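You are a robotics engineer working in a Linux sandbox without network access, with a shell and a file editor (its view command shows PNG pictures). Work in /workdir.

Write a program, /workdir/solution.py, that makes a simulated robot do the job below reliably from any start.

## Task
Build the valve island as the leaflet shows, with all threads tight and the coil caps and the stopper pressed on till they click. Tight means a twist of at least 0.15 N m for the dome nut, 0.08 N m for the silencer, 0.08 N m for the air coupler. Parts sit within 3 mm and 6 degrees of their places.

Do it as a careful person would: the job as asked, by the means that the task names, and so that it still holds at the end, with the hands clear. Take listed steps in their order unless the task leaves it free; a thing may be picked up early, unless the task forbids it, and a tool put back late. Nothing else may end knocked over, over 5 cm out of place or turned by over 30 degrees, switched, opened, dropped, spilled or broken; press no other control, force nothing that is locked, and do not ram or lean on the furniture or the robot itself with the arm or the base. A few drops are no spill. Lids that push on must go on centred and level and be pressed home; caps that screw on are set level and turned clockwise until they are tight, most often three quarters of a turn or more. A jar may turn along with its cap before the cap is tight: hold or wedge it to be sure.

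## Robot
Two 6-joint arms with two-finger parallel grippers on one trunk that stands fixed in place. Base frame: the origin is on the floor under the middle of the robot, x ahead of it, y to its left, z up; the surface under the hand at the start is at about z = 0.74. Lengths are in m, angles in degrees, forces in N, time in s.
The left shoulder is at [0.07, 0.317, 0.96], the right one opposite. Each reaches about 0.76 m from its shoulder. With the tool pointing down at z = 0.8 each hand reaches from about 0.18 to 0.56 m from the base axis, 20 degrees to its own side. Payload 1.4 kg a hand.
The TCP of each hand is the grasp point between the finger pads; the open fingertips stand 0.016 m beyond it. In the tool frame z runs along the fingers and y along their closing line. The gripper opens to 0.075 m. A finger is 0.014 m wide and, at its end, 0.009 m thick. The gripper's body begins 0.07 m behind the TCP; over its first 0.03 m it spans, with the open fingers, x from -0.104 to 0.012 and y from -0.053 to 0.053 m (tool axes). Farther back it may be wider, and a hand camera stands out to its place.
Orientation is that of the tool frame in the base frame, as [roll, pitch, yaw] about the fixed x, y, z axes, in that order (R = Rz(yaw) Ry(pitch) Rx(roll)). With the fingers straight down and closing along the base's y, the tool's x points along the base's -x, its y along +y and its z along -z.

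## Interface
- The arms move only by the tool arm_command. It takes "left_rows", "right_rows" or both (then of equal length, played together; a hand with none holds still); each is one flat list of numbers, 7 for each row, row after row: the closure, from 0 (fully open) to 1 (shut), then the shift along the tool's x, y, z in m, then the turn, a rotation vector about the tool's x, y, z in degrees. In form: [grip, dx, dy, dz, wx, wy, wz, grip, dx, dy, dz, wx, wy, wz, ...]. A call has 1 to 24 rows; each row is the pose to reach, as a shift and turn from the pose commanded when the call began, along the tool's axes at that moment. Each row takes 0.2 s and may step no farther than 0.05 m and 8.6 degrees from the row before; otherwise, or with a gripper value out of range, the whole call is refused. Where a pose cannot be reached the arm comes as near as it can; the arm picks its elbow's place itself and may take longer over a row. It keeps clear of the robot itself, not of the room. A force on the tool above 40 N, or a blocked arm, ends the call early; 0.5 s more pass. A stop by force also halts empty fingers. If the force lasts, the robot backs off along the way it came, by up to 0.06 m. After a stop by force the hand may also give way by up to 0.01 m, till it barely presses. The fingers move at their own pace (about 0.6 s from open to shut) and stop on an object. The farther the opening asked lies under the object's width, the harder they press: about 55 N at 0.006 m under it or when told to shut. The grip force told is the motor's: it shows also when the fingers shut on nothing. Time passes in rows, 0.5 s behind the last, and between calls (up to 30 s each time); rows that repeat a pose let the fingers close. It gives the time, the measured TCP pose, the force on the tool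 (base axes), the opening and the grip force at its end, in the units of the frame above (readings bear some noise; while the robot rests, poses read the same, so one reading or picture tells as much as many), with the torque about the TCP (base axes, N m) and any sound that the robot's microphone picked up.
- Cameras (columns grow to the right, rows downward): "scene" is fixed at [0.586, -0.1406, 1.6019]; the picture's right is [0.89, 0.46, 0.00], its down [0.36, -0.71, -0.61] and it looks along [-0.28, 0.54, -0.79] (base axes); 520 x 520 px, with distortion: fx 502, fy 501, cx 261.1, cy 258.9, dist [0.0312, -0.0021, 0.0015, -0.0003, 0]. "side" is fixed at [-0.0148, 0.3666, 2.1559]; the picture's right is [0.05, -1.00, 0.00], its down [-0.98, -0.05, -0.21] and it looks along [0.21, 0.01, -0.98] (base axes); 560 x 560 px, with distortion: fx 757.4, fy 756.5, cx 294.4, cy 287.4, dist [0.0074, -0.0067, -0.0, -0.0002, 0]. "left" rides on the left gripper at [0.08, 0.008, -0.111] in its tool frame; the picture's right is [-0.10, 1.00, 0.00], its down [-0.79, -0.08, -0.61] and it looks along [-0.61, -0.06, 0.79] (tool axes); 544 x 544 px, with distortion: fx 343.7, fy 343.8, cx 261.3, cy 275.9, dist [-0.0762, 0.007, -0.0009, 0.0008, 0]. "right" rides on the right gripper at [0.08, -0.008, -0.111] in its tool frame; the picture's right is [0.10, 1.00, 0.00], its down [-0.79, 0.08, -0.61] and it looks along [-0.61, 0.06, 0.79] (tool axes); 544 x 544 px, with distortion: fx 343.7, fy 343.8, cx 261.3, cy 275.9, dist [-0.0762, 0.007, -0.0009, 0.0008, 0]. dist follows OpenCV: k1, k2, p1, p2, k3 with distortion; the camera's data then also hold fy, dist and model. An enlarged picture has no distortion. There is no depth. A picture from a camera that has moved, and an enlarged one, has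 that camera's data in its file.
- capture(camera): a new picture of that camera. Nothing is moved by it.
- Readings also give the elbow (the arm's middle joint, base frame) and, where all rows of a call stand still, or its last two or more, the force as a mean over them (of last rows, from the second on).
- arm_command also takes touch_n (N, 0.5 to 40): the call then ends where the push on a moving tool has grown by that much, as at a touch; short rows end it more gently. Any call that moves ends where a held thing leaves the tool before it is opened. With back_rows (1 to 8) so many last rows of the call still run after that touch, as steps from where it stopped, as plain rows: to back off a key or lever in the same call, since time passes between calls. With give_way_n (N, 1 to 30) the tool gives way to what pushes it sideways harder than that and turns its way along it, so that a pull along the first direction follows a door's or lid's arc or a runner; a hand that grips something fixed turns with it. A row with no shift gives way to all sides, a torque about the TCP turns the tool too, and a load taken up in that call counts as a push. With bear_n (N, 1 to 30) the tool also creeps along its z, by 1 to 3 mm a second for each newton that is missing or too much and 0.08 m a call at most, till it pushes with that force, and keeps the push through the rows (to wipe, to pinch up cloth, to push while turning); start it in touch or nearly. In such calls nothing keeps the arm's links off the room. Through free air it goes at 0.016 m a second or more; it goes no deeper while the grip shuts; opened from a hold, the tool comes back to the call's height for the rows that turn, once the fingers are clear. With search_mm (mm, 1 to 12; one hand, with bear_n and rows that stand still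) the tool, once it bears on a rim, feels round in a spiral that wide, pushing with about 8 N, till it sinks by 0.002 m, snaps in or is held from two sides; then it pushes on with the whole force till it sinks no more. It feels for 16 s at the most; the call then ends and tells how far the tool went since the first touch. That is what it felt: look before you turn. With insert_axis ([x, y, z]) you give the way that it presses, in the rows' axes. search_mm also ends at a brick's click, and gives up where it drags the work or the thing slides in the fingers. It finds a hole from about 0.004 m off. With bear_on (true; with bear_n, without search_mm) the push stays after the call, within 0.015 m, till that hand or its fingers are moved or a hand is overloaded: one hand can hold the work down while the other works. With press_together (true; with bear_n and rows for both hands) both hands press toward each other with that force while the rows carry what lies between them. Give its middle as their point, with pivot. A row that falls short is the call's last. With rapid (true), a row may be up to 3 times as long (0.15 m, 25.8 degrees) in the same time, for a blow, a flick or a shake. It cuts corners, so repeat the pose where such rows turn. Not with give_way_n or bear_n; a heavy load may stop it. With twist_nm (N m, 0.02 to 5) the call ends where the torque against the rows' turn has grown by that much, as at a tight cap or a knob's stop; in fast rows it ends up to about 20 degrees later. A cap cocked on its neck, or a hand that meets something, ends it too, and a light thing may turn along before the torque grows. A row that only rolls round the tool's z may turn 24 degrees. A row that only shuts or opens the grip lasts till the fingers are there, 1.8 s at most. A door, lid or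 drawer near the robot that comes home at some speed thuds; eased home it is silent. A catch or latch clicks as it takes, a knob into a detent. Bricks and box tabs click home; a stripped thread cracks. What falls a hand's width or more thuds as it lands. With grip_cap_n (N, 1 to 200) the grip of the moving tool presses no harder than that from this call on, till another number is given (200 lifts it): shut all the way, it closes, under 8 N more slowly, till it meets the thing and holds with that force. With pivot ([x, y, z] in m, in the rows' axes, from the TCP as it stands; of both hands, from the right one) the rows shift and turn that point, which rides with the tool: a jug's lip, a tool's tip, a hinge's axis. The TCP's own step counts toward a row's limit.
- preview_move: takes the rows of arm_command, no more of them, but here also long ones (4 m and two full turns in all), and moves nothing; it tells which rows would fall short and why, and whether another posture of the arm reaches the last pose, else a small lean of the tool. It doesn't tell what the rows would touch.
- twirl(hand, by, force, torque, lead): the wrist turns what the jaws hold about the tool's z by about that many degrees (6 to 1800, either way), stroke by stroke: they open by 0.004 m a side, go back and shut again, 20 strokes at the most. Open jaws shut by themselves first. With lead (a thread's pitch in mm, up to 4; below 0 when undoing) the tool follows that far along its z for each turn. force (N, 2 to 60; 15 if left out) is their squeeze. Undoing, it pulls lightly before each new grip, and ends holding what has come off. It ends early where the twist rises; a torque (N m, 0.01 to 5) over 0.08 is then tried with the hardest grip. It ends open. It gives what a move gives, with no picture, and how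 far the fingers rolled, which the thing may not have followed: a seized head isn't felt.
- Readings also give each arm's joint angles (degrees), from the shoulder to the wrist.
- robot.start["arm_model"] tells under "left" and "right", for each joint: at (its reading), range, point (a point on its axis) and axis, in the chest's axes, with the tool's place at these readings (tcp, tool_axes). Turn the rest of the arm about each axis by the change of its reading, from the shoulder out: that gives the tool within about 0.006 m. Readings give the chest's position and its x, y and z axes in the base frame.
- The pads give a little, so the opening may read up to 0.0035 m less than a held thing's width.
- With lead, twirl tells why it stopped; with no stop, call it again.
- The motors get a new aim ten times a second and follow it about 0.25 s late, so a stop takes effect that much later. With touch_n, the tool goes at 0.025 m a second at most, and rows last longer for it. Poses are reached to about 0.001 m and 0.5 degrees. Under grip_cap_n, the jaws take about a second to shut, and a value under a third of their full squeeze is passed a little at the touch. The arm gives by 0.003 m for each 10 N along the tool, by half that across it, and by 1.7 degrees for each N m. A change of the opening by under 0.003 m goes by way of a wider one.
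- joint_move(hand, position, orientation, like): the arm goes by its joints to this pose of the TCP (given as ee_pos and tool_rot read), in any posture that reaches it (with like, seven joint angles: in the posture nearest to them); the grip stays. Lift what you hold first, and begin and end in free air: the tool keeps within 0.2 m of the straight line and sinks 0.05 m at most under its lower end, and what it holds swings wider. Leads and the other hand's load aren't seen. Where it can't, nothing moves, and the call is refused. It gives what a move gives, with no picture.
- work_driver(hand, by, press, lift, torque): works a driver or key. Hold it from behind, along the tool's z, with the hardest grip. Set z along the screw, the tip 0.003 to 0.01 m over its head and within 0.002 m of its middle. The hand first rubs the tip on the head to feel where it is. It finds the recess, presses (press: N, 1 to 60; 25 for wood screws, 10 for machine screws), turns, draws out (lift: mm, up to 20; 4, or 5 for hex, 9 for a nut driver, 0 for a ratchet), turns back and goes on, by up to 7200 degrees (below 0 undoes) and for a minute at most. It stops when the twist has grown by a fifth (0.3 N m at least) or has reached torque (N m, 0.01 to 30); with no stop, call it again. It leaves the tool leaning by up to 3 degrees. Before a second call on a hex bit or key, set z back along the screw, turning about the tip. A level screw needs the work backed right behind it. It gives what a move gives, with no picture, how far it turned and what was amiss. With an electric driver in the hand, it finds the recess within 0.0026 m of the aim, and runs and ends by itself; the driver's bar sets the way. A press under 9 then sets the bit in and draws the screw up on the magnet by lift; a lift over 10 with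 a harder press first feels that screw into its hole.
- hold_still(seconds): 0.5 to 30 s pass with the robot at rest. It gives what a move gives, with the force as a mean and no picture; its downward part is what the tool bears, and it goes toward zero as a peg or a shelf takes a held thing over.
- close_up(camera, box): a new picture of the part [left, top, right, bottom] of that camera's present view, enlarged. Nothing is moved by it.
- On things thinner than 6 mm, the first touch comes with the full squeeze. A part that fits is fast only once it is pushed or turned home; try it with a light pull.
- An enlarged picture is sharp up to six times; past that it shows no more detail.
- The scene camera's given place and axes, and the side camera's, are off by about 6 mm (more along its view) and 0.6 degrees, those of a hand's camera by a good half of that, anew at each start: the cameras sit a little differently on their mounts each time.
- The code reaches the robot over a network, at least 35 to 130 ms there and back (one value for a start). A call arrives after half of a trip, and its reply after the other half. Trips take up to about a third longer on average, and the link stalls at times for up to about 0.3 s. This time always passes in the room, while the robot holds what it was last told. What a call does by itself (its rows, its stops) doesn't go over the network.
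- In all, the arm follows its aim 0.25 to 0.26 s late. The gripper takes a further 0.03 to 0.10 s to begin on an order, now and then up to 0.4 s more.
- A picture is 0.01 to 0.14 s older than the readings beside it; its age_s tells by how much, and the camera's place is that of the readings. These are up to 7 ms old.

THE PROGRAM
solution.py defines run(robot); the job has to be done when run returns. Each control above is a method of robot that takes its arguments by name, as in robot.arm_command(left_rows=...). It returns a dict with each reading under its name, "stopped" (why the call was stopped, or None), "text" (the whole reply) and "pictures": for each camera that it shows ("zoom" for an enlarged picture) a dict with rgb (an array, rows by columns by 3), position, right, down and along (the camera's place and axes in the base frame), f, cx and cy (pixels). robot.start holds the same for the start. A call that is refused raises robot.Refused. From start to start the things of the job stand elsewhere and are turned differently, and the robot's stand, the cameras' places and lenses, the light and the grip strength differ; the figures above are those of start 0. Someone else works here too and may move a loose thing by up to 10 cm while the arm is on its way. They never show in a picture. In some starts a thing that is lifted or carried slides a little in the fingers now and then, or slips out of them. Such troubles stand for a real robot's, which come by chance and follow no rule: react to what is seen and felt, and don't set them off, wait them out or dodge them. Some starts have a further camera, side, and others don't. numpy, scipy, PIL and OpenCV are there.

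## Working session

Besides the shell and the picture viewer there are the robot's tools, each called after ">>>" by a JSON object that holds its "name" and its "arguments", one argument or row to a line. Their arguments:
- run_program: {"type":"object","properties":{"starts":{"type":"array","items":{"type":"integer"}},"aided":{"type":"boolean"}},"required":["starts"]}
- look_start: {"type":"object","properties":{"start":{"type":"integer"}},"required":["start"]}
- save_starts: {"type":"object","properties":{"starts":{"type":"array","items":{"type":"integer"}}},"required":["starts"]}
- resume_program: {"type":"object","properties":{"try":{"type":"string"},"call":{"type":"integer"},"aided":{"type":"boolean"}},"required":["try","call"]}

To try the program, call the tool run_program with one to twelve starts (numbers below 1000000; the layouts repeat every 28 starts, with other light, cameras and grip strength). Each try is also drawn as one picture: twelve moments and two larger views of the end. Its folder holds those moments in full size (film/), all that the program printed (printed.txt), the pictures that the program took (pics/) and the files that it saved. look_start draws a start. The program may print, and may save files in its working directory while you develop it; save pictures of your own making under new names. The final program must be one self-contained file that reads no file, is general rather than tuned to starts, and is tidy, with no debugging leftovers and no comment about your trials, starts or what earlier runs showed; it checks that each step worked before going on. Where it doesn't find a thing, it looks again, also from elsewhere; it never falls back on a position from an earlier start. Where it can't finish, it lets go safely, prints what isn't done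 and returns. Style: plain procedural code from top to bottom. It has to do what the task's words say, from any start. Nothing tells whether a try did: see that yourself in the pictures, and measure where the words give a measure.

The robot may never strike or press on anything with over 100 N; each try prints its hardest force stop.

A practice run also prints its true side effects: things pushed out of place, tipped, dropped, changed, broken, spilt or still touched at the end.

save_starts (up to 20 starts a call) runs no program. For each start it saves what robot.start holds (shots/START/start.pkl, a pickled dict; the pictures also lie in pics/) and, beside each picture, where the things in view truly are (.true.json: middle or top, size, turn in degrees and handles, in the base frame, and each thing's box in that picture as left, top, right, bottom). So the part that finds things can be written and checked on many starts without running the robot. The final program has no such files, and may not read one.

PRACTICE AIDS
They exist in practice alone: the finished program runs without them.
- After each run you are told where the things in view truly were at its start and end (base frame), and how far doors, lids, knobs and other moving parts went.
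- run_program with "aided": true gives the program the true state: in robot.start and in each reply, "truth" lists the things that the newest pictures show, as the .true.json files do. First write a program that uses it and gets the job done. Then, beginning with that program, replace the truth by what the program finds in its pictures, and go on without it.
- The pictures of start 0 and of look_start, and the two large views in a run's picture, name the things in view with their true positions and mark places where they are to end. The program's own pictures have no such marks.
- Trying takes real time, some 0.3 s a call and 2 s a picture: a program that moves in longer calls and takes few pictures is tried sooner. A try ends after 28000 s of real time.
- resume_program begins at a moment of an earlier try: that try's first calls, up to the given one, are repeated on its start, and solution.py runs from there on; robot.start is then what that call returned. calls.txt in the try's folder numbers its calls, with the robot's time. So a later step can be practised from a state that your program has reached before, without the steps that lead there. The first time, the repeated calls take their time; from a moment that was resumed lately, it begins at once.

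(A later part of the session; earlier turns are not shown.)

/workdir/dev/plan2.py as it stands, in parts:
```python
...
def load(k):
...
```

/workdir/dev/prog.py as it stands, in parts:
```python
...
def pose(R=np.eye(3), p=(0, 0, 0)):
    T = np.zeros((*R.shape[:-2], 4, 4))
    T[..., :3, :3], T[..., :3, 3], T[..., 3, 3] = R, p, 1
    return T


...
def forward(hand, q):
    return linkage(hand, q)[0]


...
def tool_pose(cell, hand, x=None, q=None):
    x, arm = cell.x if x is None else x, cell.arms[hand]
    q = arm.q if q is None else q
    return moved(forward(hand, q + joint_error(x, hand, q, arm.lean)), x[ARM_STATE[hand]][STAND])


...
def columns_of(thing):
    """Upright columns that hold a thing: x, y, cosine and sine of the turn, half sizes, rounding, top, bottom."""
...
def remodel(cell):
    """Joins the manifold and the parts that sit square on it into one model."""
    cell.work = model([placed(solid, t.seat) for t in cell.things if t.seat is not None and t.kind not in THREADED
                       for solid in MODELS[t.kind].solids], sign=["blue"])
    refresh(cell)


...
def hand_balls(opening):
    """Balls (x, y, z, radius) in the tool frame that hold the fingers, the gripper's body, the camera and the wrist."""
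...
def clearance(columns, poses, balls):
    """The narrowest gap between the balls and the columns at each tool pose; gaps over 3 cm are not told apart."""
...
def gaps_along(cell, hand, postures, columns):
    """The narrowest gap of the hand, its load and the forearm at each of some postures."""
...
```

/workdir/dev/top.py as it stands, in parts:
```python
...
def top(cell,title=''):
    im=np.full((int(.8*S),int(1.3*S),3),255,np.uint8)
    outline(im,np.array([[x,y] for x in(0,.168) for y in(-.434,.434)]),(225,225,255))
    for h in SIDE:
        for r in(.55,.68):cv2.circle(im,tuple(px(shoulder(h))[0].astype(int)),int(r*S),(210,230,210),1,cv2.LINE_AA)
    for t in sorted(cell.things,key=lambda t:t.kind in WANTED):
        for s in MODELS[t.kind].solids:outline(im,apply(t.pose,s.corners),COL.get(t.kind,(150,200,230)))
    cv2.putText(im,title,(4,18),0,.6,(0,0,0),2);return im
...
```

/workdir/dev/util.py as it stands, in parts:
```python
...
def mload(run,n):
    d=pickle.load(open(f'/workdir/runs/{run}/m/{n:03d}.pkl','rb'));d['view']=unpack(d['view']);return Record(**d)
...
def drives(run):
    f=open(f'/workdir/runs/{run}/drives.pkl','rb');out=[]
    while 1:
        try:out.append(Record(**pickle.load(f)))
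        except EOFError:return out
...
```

View /workdir/dev/top.png

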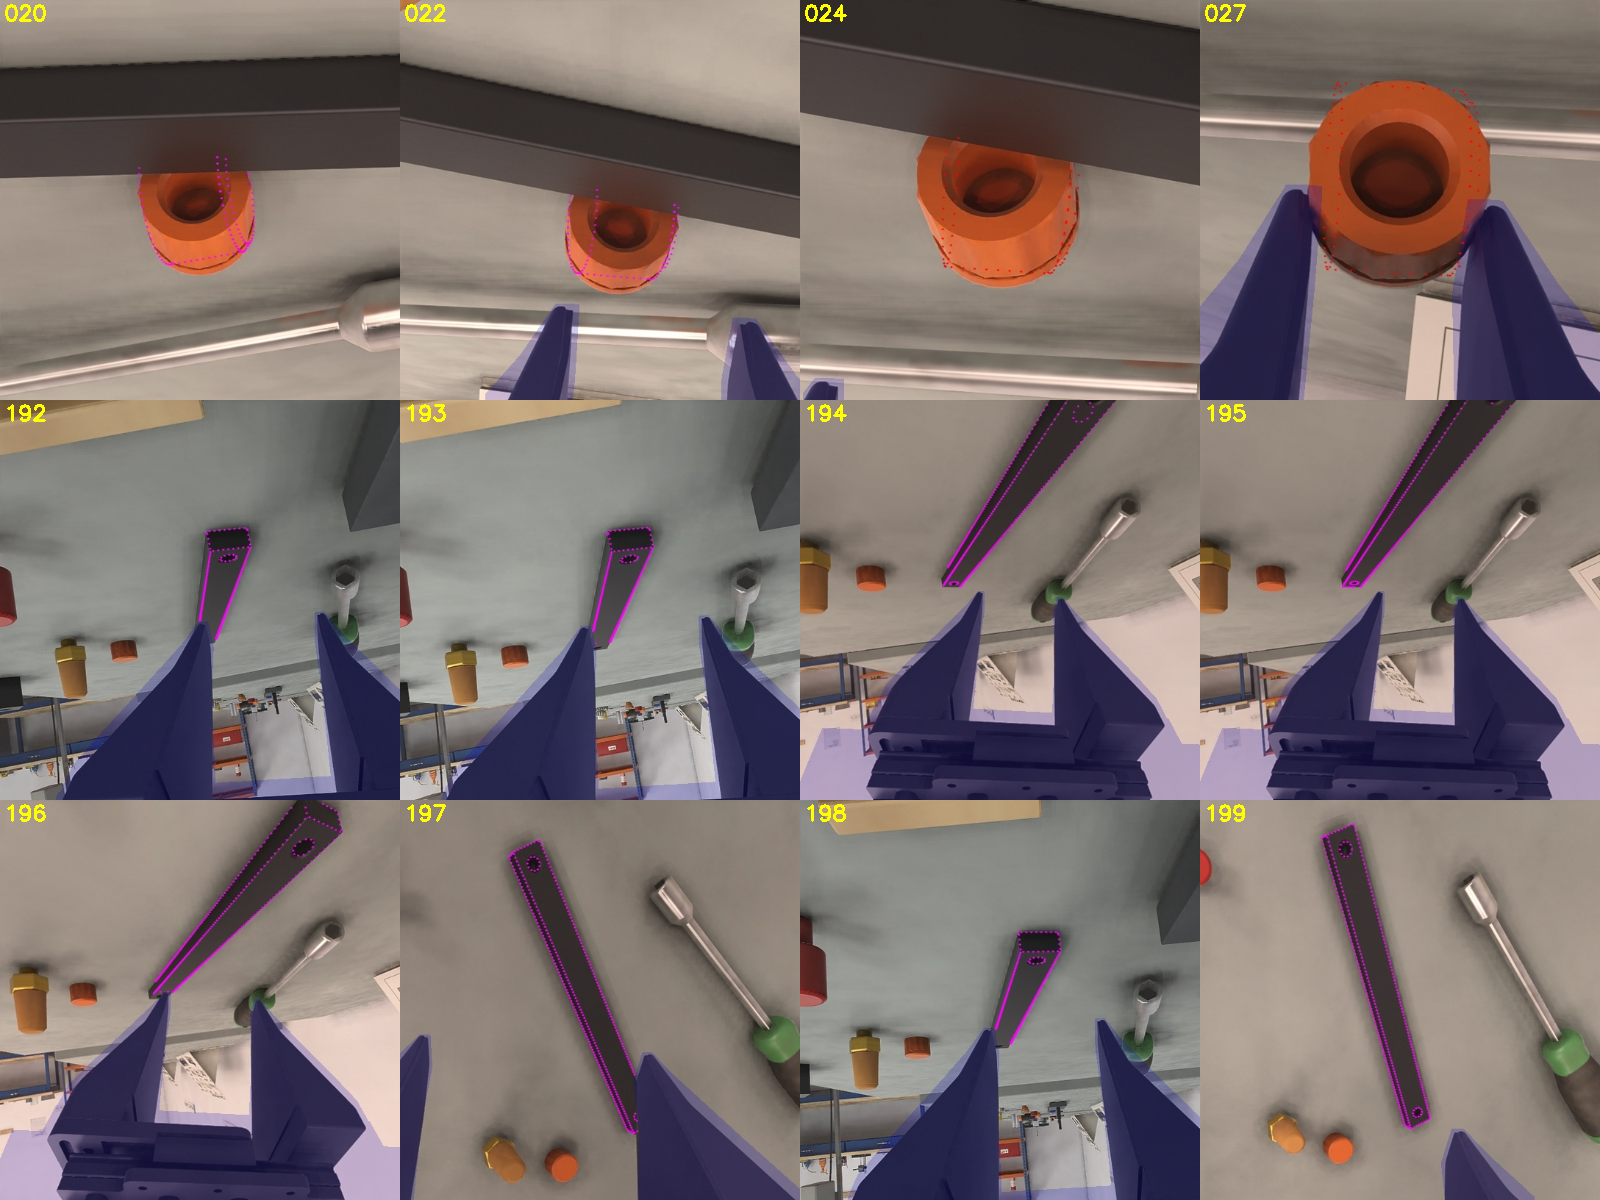

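```bash
cd /workdir; sed -n 66,260p src/i_routes.py; grep -n "def room_in_joints" -B3 -A8 src/*.py; ls runs/039_start174/*.pkl | tr '\n' ' ' | sed 's/runs.039_start174.//g'
```

```text
def room_in_joints(q):
    """How far postures are from the nearest joint limit."""
    return np.minimum(q - LOWEST, HIGHEST - q).min(-1)


def gap_to_itself(hand, postures):
    """How much more room the hand has, at each posture, from the platform, the shoulder and the upper arm than the robot insists on."""
    balls = hand_balls(0.04)
    balls = balls[balls[:, 0] < 0.06]
    gaps, (T, _, (base, lift, elbow, *_)) = np.ones(len(postures)), linkage(hand, postures)
    near = np.flatnonzero(np.minimum(T[:, 0, 3], T[:, 0, 3] - 0.2 * T[:, 0, 2]) < 0.33)
    for k in np.split(near, range(100, len(near), 100)):
        points = apply_all(T[k], balls[:, :3])
        own = np.hstack([np.linspace(base[k] - 0.1 * UP, base[k], 4, axis=1), np.linspace(lift[k], elbow[k], 8, axis=1)])
        squares = norm(own)[..., None] ** 2 + norm(points)[:, None] ** 2 - 2 * own @ points.transpose(0, 2, 1)
        to_arm = (np.sqrt(abs(squares)) - np.repeat([0.085, 0.073], [4, 8])[:, None]).min(1)
        gaps[k] = (np.minimum(gap_to(FIXED_COLUMNS, points) - 2 * MM, to_arm) - balls[:, 3]).min(1)
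    return gaps


def gaps_along(cell, hand, postures, columns):
    """The narrowest gap of the hand, its load and the forearm at each of some postures."""
    arm = cell.arms[hand]
    balls = np.vstack([hand_balls(max(arm.width, arm.opening)), np.c_[arm.load, np.zeros(len(arm.load))]])
    postures = np.array(postures)
    poses = tool_pose(cell, hand, q=postures)
    gaps = np.minimum(clearance(columns, poses, balls), above_table(poses, balls))
    forearms = np.linspace(*linkage(hand, postures)[2][2:4], 7, axis=1)
    gaps = np.minimum(gaps, gap_to(columns[columns[:, 7] > 0.85], forearms).min(1) - 0.055)
    return np.minimum(gaps, 3 * gap_to_itself(hand, postures))


def raised(cell, hand, q, height):
    """The posture with the tool lifted to a height, and drawn in as far as that needs."""
    T = tool_pose(cell, hand, q=q)
    inward = (shoulder(hand) - T[:3, 3]) * [1, 1, 0]
    trials = joints_for(cell, hand, np.array([moved(T, UP * max(height - T[2, 3], 0) + inward * k) for k in np.arange(0, 0.4, 0.02)]))
    trials[:, 3:] = np.clip(trials[:, 3:], LOWEST[3:] + [0.1, 0.1, 0.01], HIGHEST[3:] - [0.1, 0.1, 0.01])
    good = np.flatnonzero((room_in_joints(trials) > 0) & (trials[:, 2] > STRETCHED + 5 * DEG))
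    return trials[good[0]] if len(good) else q


def route(cell, hand, goal, without=()):
    """Joint readings, row by row, on a short way to a posture that keeps clear of things."""
    arm, columns = cell.arms[hand], obstacles(cell, without)
    wanted = 0.022 if arm.calibrated else 0.03
    ends = gaps_along(cell, hand, [arm.q, goal], columns) - 3 * MM
    lifts = [[raised(cell, hand, q, height) for q in (arm.q, goal)] for height in (0.83, 0.87, 0.92, 0.98)]
    folded = [FOLDED + q * [1, 0, 0, 0, 0, 1] for q in (arm.q, goal)]
    choices = [[], *lifts[:3], [lifts[1][0], (folded[0] + folded[1]) / 2, lifts[1][1]], lifts[3],
               [lifts[2][0], *folded, lifts[2][1]], [lifts[3][0], *folded, lifts[3][1]]]
    best, widest = None, -np.inf
    for stops in choices:
        stops = [arm.q, *stops, goal]
        rows = [q for a, b in zip(stops, stops[1:]) if norm(b - a) > 0.1 * DEG for q in swing(hand, a, b)] or [goal]
        fine = np.array([a + (b - a) * k for a, b in zip([arm.q] + rows, rows) for k in (0.5, 1)])
        places = forward(hand, np.array([arm.q, *fine]))[:, :3, 3]
        leeway = np.minimum(ends[0] + 0.3 * norm((places[1:] - places[0])[:, :2]), ends[1] + 0.3 * norm((places[1:] - places[-1])[:, :2]))
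        margin = (gaps_along(cell, hand, fine, columns) - np.minimum(leeway, wanted)).min()
        if margin > widest:
            best, widest = rows, margin
        if margin >= -1e-6:
            break
    return best


def park(cell, hand):
    """Folds an arm away to its own side."""
    goal = FOLDED + [SIDE[hand] * PARKED, 0, 0, 0, 0, 0]
    if abs(cell.arms[hand].q - goal).max() > 8 * DEG:
        drive(cell, hand, [row(q) for q in route(cell, hand, goal)])


def travel(cell, hand, goal, opening=None, without=(), ending=()):
    """Takes an arm to a posture and on through some more, after moving the other arm out of the way.

    Before it stretches out, the arm stops once, so that its aim is known well enough not to overreach.
    """
    park(cell, "left" if hand == "right" else "right")
    postures = route(cell, hand, goal, without)
    stop = max((k for k, q in enumerate(postures) if q[2] > STRETCHED + 5 * DEG), default=0)
    if stop and goal[2] < STRETCHED - 5 * DEG:
        drive(cell, hand, [row(q, opening) for q in postures[:stop + 1] + [postures[stop]]])
        postures = postures[stop + 1:]
    *postures, before, last = [cell.arms[hand].q, *postures]
    postures = [*postures, before, *[before + (last - before) * k for k in (0.55, 0.85, 1)], *ending][1:]
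    drive(cell, hand, [row(q, opening) for q in postures + postures[-1:]])
    if norm(cell.arms[hand].force) > FREE_AIR_FORCE:
        raise trouble(cell.arms[hand], f"the {hand} hand does not come to rest in free air")


def viewpoints(cell, hand, target, distances, count, random):
    """Safe postures from which a hand's camera sees a point above its fingers, each with the direction of the view."""
    arm = cell.arms[hand]
    heading = np.arctan2(*(target - shoulder(hand))[1::-1])
    yaw, pitch, roll, right, down, distance = random.uniform([-1.9, -0.6, -0.4, -0.15, -0.36, distances[0]],
                                                             [1.9, 0.5, 0.4, 0.15, -0.2, distances[1]], (count, 6)).T
    R, sights = turn(2, heading + yaw) @ turn(1, pitch) @ turn(0, roll) @ FINGERS_DOWN, np.c_[right, down, np.ones(count)]
    sights = apply(camera_in_tool(cell, hand), sights * (distance / norm(sights))[:, None])
    poses = pose(R, target - (R @ sights[..., None])[..., 0])
    q, eyes = joints_for(cell, hand, poses), (poses @ camera_in_tool(cell, hand))[:, :3, 3]
    rays = (target - eyes) / distance[:, None]
    balls = np.vstack([hand_balls(FULL_OPENING), np.c_[arm.load, np.zeros(len(arm.load))]]) + [0, 0, 0, 0 if arm.calibrated else 0.03]
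    good = (room_in_joints(q) > 8 * DEG) & (rays[:, 2] < -0.62) & (above_table(poses, balls) > 0.04)
    good &= (q[:, 1] > -15 * DEG) & (q[:, 0] * SIDE[hand] > -70 * DEG) & (q[:, 2] > STRETCHED - 5 * DEG) & (platform_gaps(eyes, target) > 8 * MM)
    good[good] = clearance(obstacles(cell), poses[good], balls) > 0.025
    good[good] = gap_to_itself(hand, q[good]) > 0.01
    return q[good], rays[good]


# ---------------------------------------------------------------- getting to know the place

def calibrate(cell, hand):
    """Looks at the manifold from several postures and at the fingertips, till the arm's errors are known."""
    arm, random = cell.arms[hand], np.random.default_rng(1)
    visited, found = [], 0
    for attempt in range(9):
        target = apply(manifold_pose(cell), np.array([0, 0, PLATE * MM]))
        q, rays = viewpoints(cell, hand, target, (0.2, 0.32) if found else (0.3, 0.36), 1500, random)
        if not len(q):
            continue
        if found:
            novelty = np.min([norm((q - other) * [1.5, 1, 1, 1, 1, 0.5]) for other in visited], 0)
            goal = q[(novelty - 0.15 * norm(q - arm.q)).argmax()]
        else:
            goal = q[(rays[:, 2] + 0.2 * norm(q[:, 4:]) + 0.3 * attempt * random.random(len(q))).argmin()]
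        travel(cell, hand, goal, 0.075 if attempt % 2 else 0.06)
        visited.append(goal)
        if attempt < 3:
            measure_fingers(cell, hand)
        found += measure_manifold(cell, shoot(cell, hand)) is not None
        arm.calibrated = found >= 3
        if found == 6:
            return True
    return arm.calibrated


def spot_manifold(cell):
    """Seeks the manifold with the scene camera, then with the hands' cameras; gives the scene's view and its pose in that."""
    for attempt, y in enumerate((0.1, -0.15, 0.35) * 2):
        cell.bench = pose(turn(2, -np.pi / 2), [0.55, y, TABLE])
        if attempt < 3:
            view = scene = scene_view(cell, table_places(pose(p=TABLE * UP), (0.12, 0.9), (-0.75, 0.9)))
        else:
            view = look_at(cell, np.array([0.42, y, TABLE]), (0.42, 0.5))
        work = view and find_manifold(view, cell.work, np.array([0.4, 0.1, TABLE]), 0.42, (3 if view.hand else 0.5) * DEG)
        if work:
            set_manifold(cell, work.pose, (25 if view.hand else 7) * MM)
            cell.things, seen = [work], inverse(scene.pose) @ work.pose
            refresh(cell)
            return scene, None if view.hand else seen
    raise RuntimeError("the manifold is not to be found")


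def get_bearings(cell):
    """Finds the manifold and the leaflet, and calibrates both arms and the scene camera."""
    for hand in SIDE:
        park(cell, hand)
    view, seen = spot_manifold(cell)

    def place_bench():
        work = cell.things[0]
        if seen is not None:
            view.pose = cell.lenses["scene"].pose = work.pose @ inverse(seen)
        cell.bench = bench_of(work.pose)
        view.table = bench_colour(cell, view)
        cell.things = [work, find_leaflet(view, [work])]

    place_bench()
    for hand in sorted(SIDE, key=lambda hand: SIDE[hand] * cell.bench[1, 3]):
        calibrate(cell, hand)
    if not working_hands(cell):
        raise RuntimeError("neither hand's camera finds the manifold")
    learn(cell, lambda x, now=cell.x[MANIFOLD].copy(): x[MANIFOLD] - now, np.eye(3) / (0.05 * MM) ** 2)
    place_bench()


def shortfall(cell, kind):
    """How many things of a kind are yet to be found."""
    return WANTED.get(kind, 1) - sum(thing.kind == kind for thing in cell.things)


def take_stock(cell, view):
    """Drops the loose things that a view should show and does not, or that were in doubt, and adds those that it shows anew.

    A clear find is added even to a full count while one of its kind is out of sight, for that one may have been moved.
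    """
    unseen = []
    for thing in [t for t in cell.things if t.seat is None and t.kind != "leaflet"]:
        rating = rate(view, thing, others_than(cell, thing), 4 * MM)[0] if in_front(view, thing) else None
        if rating is None or rating.seen <= 0.55:
            unseen.append(thing.kind)
        elif thing.edges < 0.48 or not convincing(rating, thing.edges) if thing.kind in WANTED else rating.fit < 0.45:
            cell.things = others_than(cell, thing)
src/i_routes.py-64-    return gap_to(FIXED_COLUMNS[:1], np.linspace(targets, eyes, 24)).min(0)
src/i_routes.py-65-
src/i_routes.py-66-
src/i_routes.py:67:def room_in_joints(q):
src/i_routes.py-68-    """How far postures are from the nearest joint limit."""
src/i_routes.py-69-    return np.minimum(q - LOWEST, HIGHEST - q).min(-1)
src/i_routes.py-70-
src/i_routes.py-71-
src/i_routes.py-72-def gap_to_itself(hand, postures):
src/i_routes.py-73-    """How much more room the hand has, at each posture, from the platform, the shoulder and the upper arm than the robot insists on."""
src/i_routes.py-74-    balls = hand_balls(0.04)
src/i_routes.py-75-    balls = balls[balls[:, 0] < 0.06]
ck00.pkl ck01.pkl ck02.pkl ck03.pkl ck04.pkl ck05.pkl ck06.pkl drives.pkl mishap461.pkl mishap95.pkl near107.pkl near124.pkl near147.pkl near167.pkl near183.pkl near204.pkl near223.pkl near231.pkl near248.pkl near265.pkl near282.pkl near301.pkl near57.pkl near78.pkl push107.pkl push124.pkl push147.pkl push167.pkl push183.pkl push204.pkl push223.pkl push231.pkl push248.pkl push265.pkl push282.pkl push301.pkl push57.pkl push78.pkl stock01.pkl stock02.pkl stock03.pkl stock04.pkl stock05.pkl stock06.pkl stock07.pkl stock08.pkl stock09.pkl stock10.pkl stock11.pkl stock12.pkl stock13.pkl stock14.pkl stock15.pkl stock16.pkl stock17.pkl stock18.pkl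 stock19.pkl stock20.pkl stock21.pkl stock22.pkl 
```

```bash
cd /workdir; cat > dev/t2.py <<'E'
from top import *
d=mload('039_start174',110);c=d.cell;remodel(c)
cp=[t for t in c.things if t.kind=='coupler'][0];print(cp.pose[:3,3]);cols=columns_of(cp);print(cols)
f=open('/workdir/runs/039_start174/drives.pkl','rb');D=[]
try:
    while 1:D.append(pickle.load(f))
except EOFError:pass
for b in D:
    if 1228<b['t0']<1250:
        qs=np.array([b['q0']]+[r[0] for r in b['rows']]+[b['q1']]);T=np.array([tool_pose(c,b['hand'],q=q) for q in qs]) if 0 else None
        g=gaps_along(c,b['hand'],qs,cols)
        print(round(b['t0']),b['hand'],np.round(g/MM).astype(int))
ims=[]
for n in (107,109,110,111):
    im=cv2.resize(cv2.imread(glob.glob('/workdir/runs/039_start174/m/%03d_*.jpg'%n)[0]),(400,400));ims.append(im)
cv2.imwrite('/workdir/dev/top.png',np.hstack(ims))
E
sed -i '1a import glob' dev/t2.py; OMP_NUM_THREADS=1 timeout 100 python dev/t2.py; grep -n "^39[0-4] \|^389 " -A12 runs/039_start174/texts.txt | grep -i "arm_command\|left_ee\|left_tool\|heard" | cut -c1-120
```

```text
[0.44 0.21 0.74]
[[0.44 0.21 1.   0.   0.   0.   0.   0.75 0.  ]
 [0.44 0.21 0.18 0.98 0.01 0.01 0.   0.75 0.  ]
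 [0.44 0.21 1.   0.   0.   0.   0.01 0.76 0.  ]
 [0.44 0.21 1.   0.   0.   0.   0.01 0.78 0.  ]]
5098:389 arm_command {'left_rows': 18} 
5100-left_ee_pos: [0.4811, 0.2311, 0.7751]
5101-left_tool_rot: [-176.8, 43.1, 93.4]
5121:391 arm_command {'left_rows': 5} 
5123-left_ee_pos: [0.4837, 0.2298, 0.7576]
5124-left_tool_rot: [-177.9, 46.1, 92.7]
5142:392 arm_command {'left_rows': 1} 
5144-left_ee_pos: [0.4819, 0.2304, 0.7567]
5145-left_tool_rot: [-177.4, 46.3, 93.2]
5165:393 arm_command {'left_rows': 4} 
5167-left_ee_pos: [0.4811, 0.2301, 0.7796]
5168-left_tool_rot: [-176.6, 46.3, 93.6]
5186:394 arm_command {'left_rows': 24} 
5188-left_ee_pos: [0.4812, 0.1975, 0.7893]
5189-left_tool_rot: [176.6, 0.6, -177.7]
```

```bash
cd /workdir; cat > dev/t2.py <<'E'
from top import *
import glob
d=mload('039_start174',110);c=d.cell;remodel(c)
cp=[t for t in c.things if t.kind=='coupler'][0];cols=columns_of(cp)
f=open('/workdir/runs/039_start174/drives.pkl','rb');D=[]
try:
    while 1:D.append(pickle.load(f))
except EOFError:pass
k=[i for i,b in enumerate(D) if len(b['rows'])==23 and abs(forward('left',b['q1'])[:3,3]-[.4812,.1975,.7893]).max()<.004][0]
np.set_printoptions(linewidth=220)
for b in D[k-4:k+1]:
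    qs=np.array([b['q0']]+[r[0] for r in b['rows']]+[b['q1']]);a=c.arms['left'];a.load=np.zeros((0,3));a.width=a.opening=.06 if b is D[k] else .03
    T=tool_pose(c,'left',q=qs)
    print(round(b['t0']),round(b['t1']),b['hand'],np.round(clearance(cols,T,hand_balls(a.width))/MM).astype(int))
    if b is D[k]:print(np.round(T[:,:3,3].T/MM).astype(int));print(np.round(qs.T/DEG).astype(int))
ims=[]
for n in (108,109,110,111):
    im=cv2.resize(cv2.imread(glob.glob('/workdir/runs/039_start174/m/%03d_*.jpg'%n)[0]),(400,400));ims.append(im)
cv2.imwrite('/workdir/dev/top.png',np.hstack(ims))
E
OMP_NUM_THREADS=1 timeout 100 python dev/t2.py; sed -n '/^def swing/,/^def [a-z_]*(/p' src/f_motion.py | head -20; grep -n "LOWEST =\|HIGHEST =\|STRETCHED =" src/*.py; grep -n "^393\|^394" runs/039_start174/calls.txt | cut -c1-100
```

```text
596 598 left [30 30 30 30 30 30]
598 602 left [30 30 30 30 30 30 30 30 30 30 30 22 20 20 18 18 17 17 10]
602 604 left [10 12 13 14 14 14 10]
605 606 left [ 9  9 12 14 14 12]
606 611 left [-1  6 30 30 30 30 30 30 30 30 30 30 30 30 30 30 30 30 30 30 30 30 30 30 30]
[[483 483 482 479 476 474 472 470 469 469 469 470 471 474 476 480 484 484 484 484 484 484 484 484 482]
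 [227 227 227 228 229 230 230 230 229 228 226 223 220 216 212 207 202 203 203 203 203 203 203 203 199]
 [777 803 830 826 824 822 822 821 822 823 824 825 826 827 828 829 830 817 810 807 799 794 791 791 790]]
[[  3   3   3   1   0  -1  -2  -3  -5  -6  -7  -8  -9 -10 -12 -13 -14 -14 -14 -14 -13 -13 -13 -13 -13]
 [ 48  46  43  43  44  45  45  46  47  47  48  49  49  50  51  51  52  53  54  54  54  55  55  55  55]
 [ 88  86  85  83  82  80  79  77  75  74  72  71  69  68  66  65  63  65  65  66  67  67  67  67  67]
 [ 48  52  56  57  58  58  59  59  60  60  61  62  62  63  63  64  64  62  61  60  59  58  57  57  58]
 [-46 -46 -46 -43 -39 -35 -31 -28 -24 -20 -16 -13  -9  -5  -1   2   6   6   6   6   5   4   4   4   3]
 [-92 -92 -92 -84 -76 -69 -61 -53 -46 -38 -30 -22 -15  -7   1   9  16  16  16  16  16  16  15  15  16]]
def swing(hand, start, end):
    """Joint readings on the direct way between two postures, one for each row."""
    poses = [forward(hand, start + (end - start) * k / 6) for k in range(7)]
    gaps = np.array([unshift(inverse(a) @ b) for a, b in zip(poses, poses[1:])])
    n = int(6 * max(norm(gaps[:, :3]).max() / 0.045, norm(gaps[:, 3:]).max() / (7.8 * DEG))) + 1
    if min(start[2], end[2]) < STRETCHED:
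        n = max(n, int(abs(end[2] - start[2]) / (5 * DEG)) + 1)
    return [start + (end - start) * (k + 1) / n for k in range(n)]
src/a_geometry.py:101:LOWEST = np.array([-125, -80, 21, -84, -84, -118]) * DEG
src/a_geometry.py:102:HIGHEST = np.array([125, 115, 170, 84, 84, 118]) * DEG
src/a_geometry.py:110:STRETCHED = 45 * DEG
393:393 1242.0 s arm_command
394:394 1247.5 s arm_command
```

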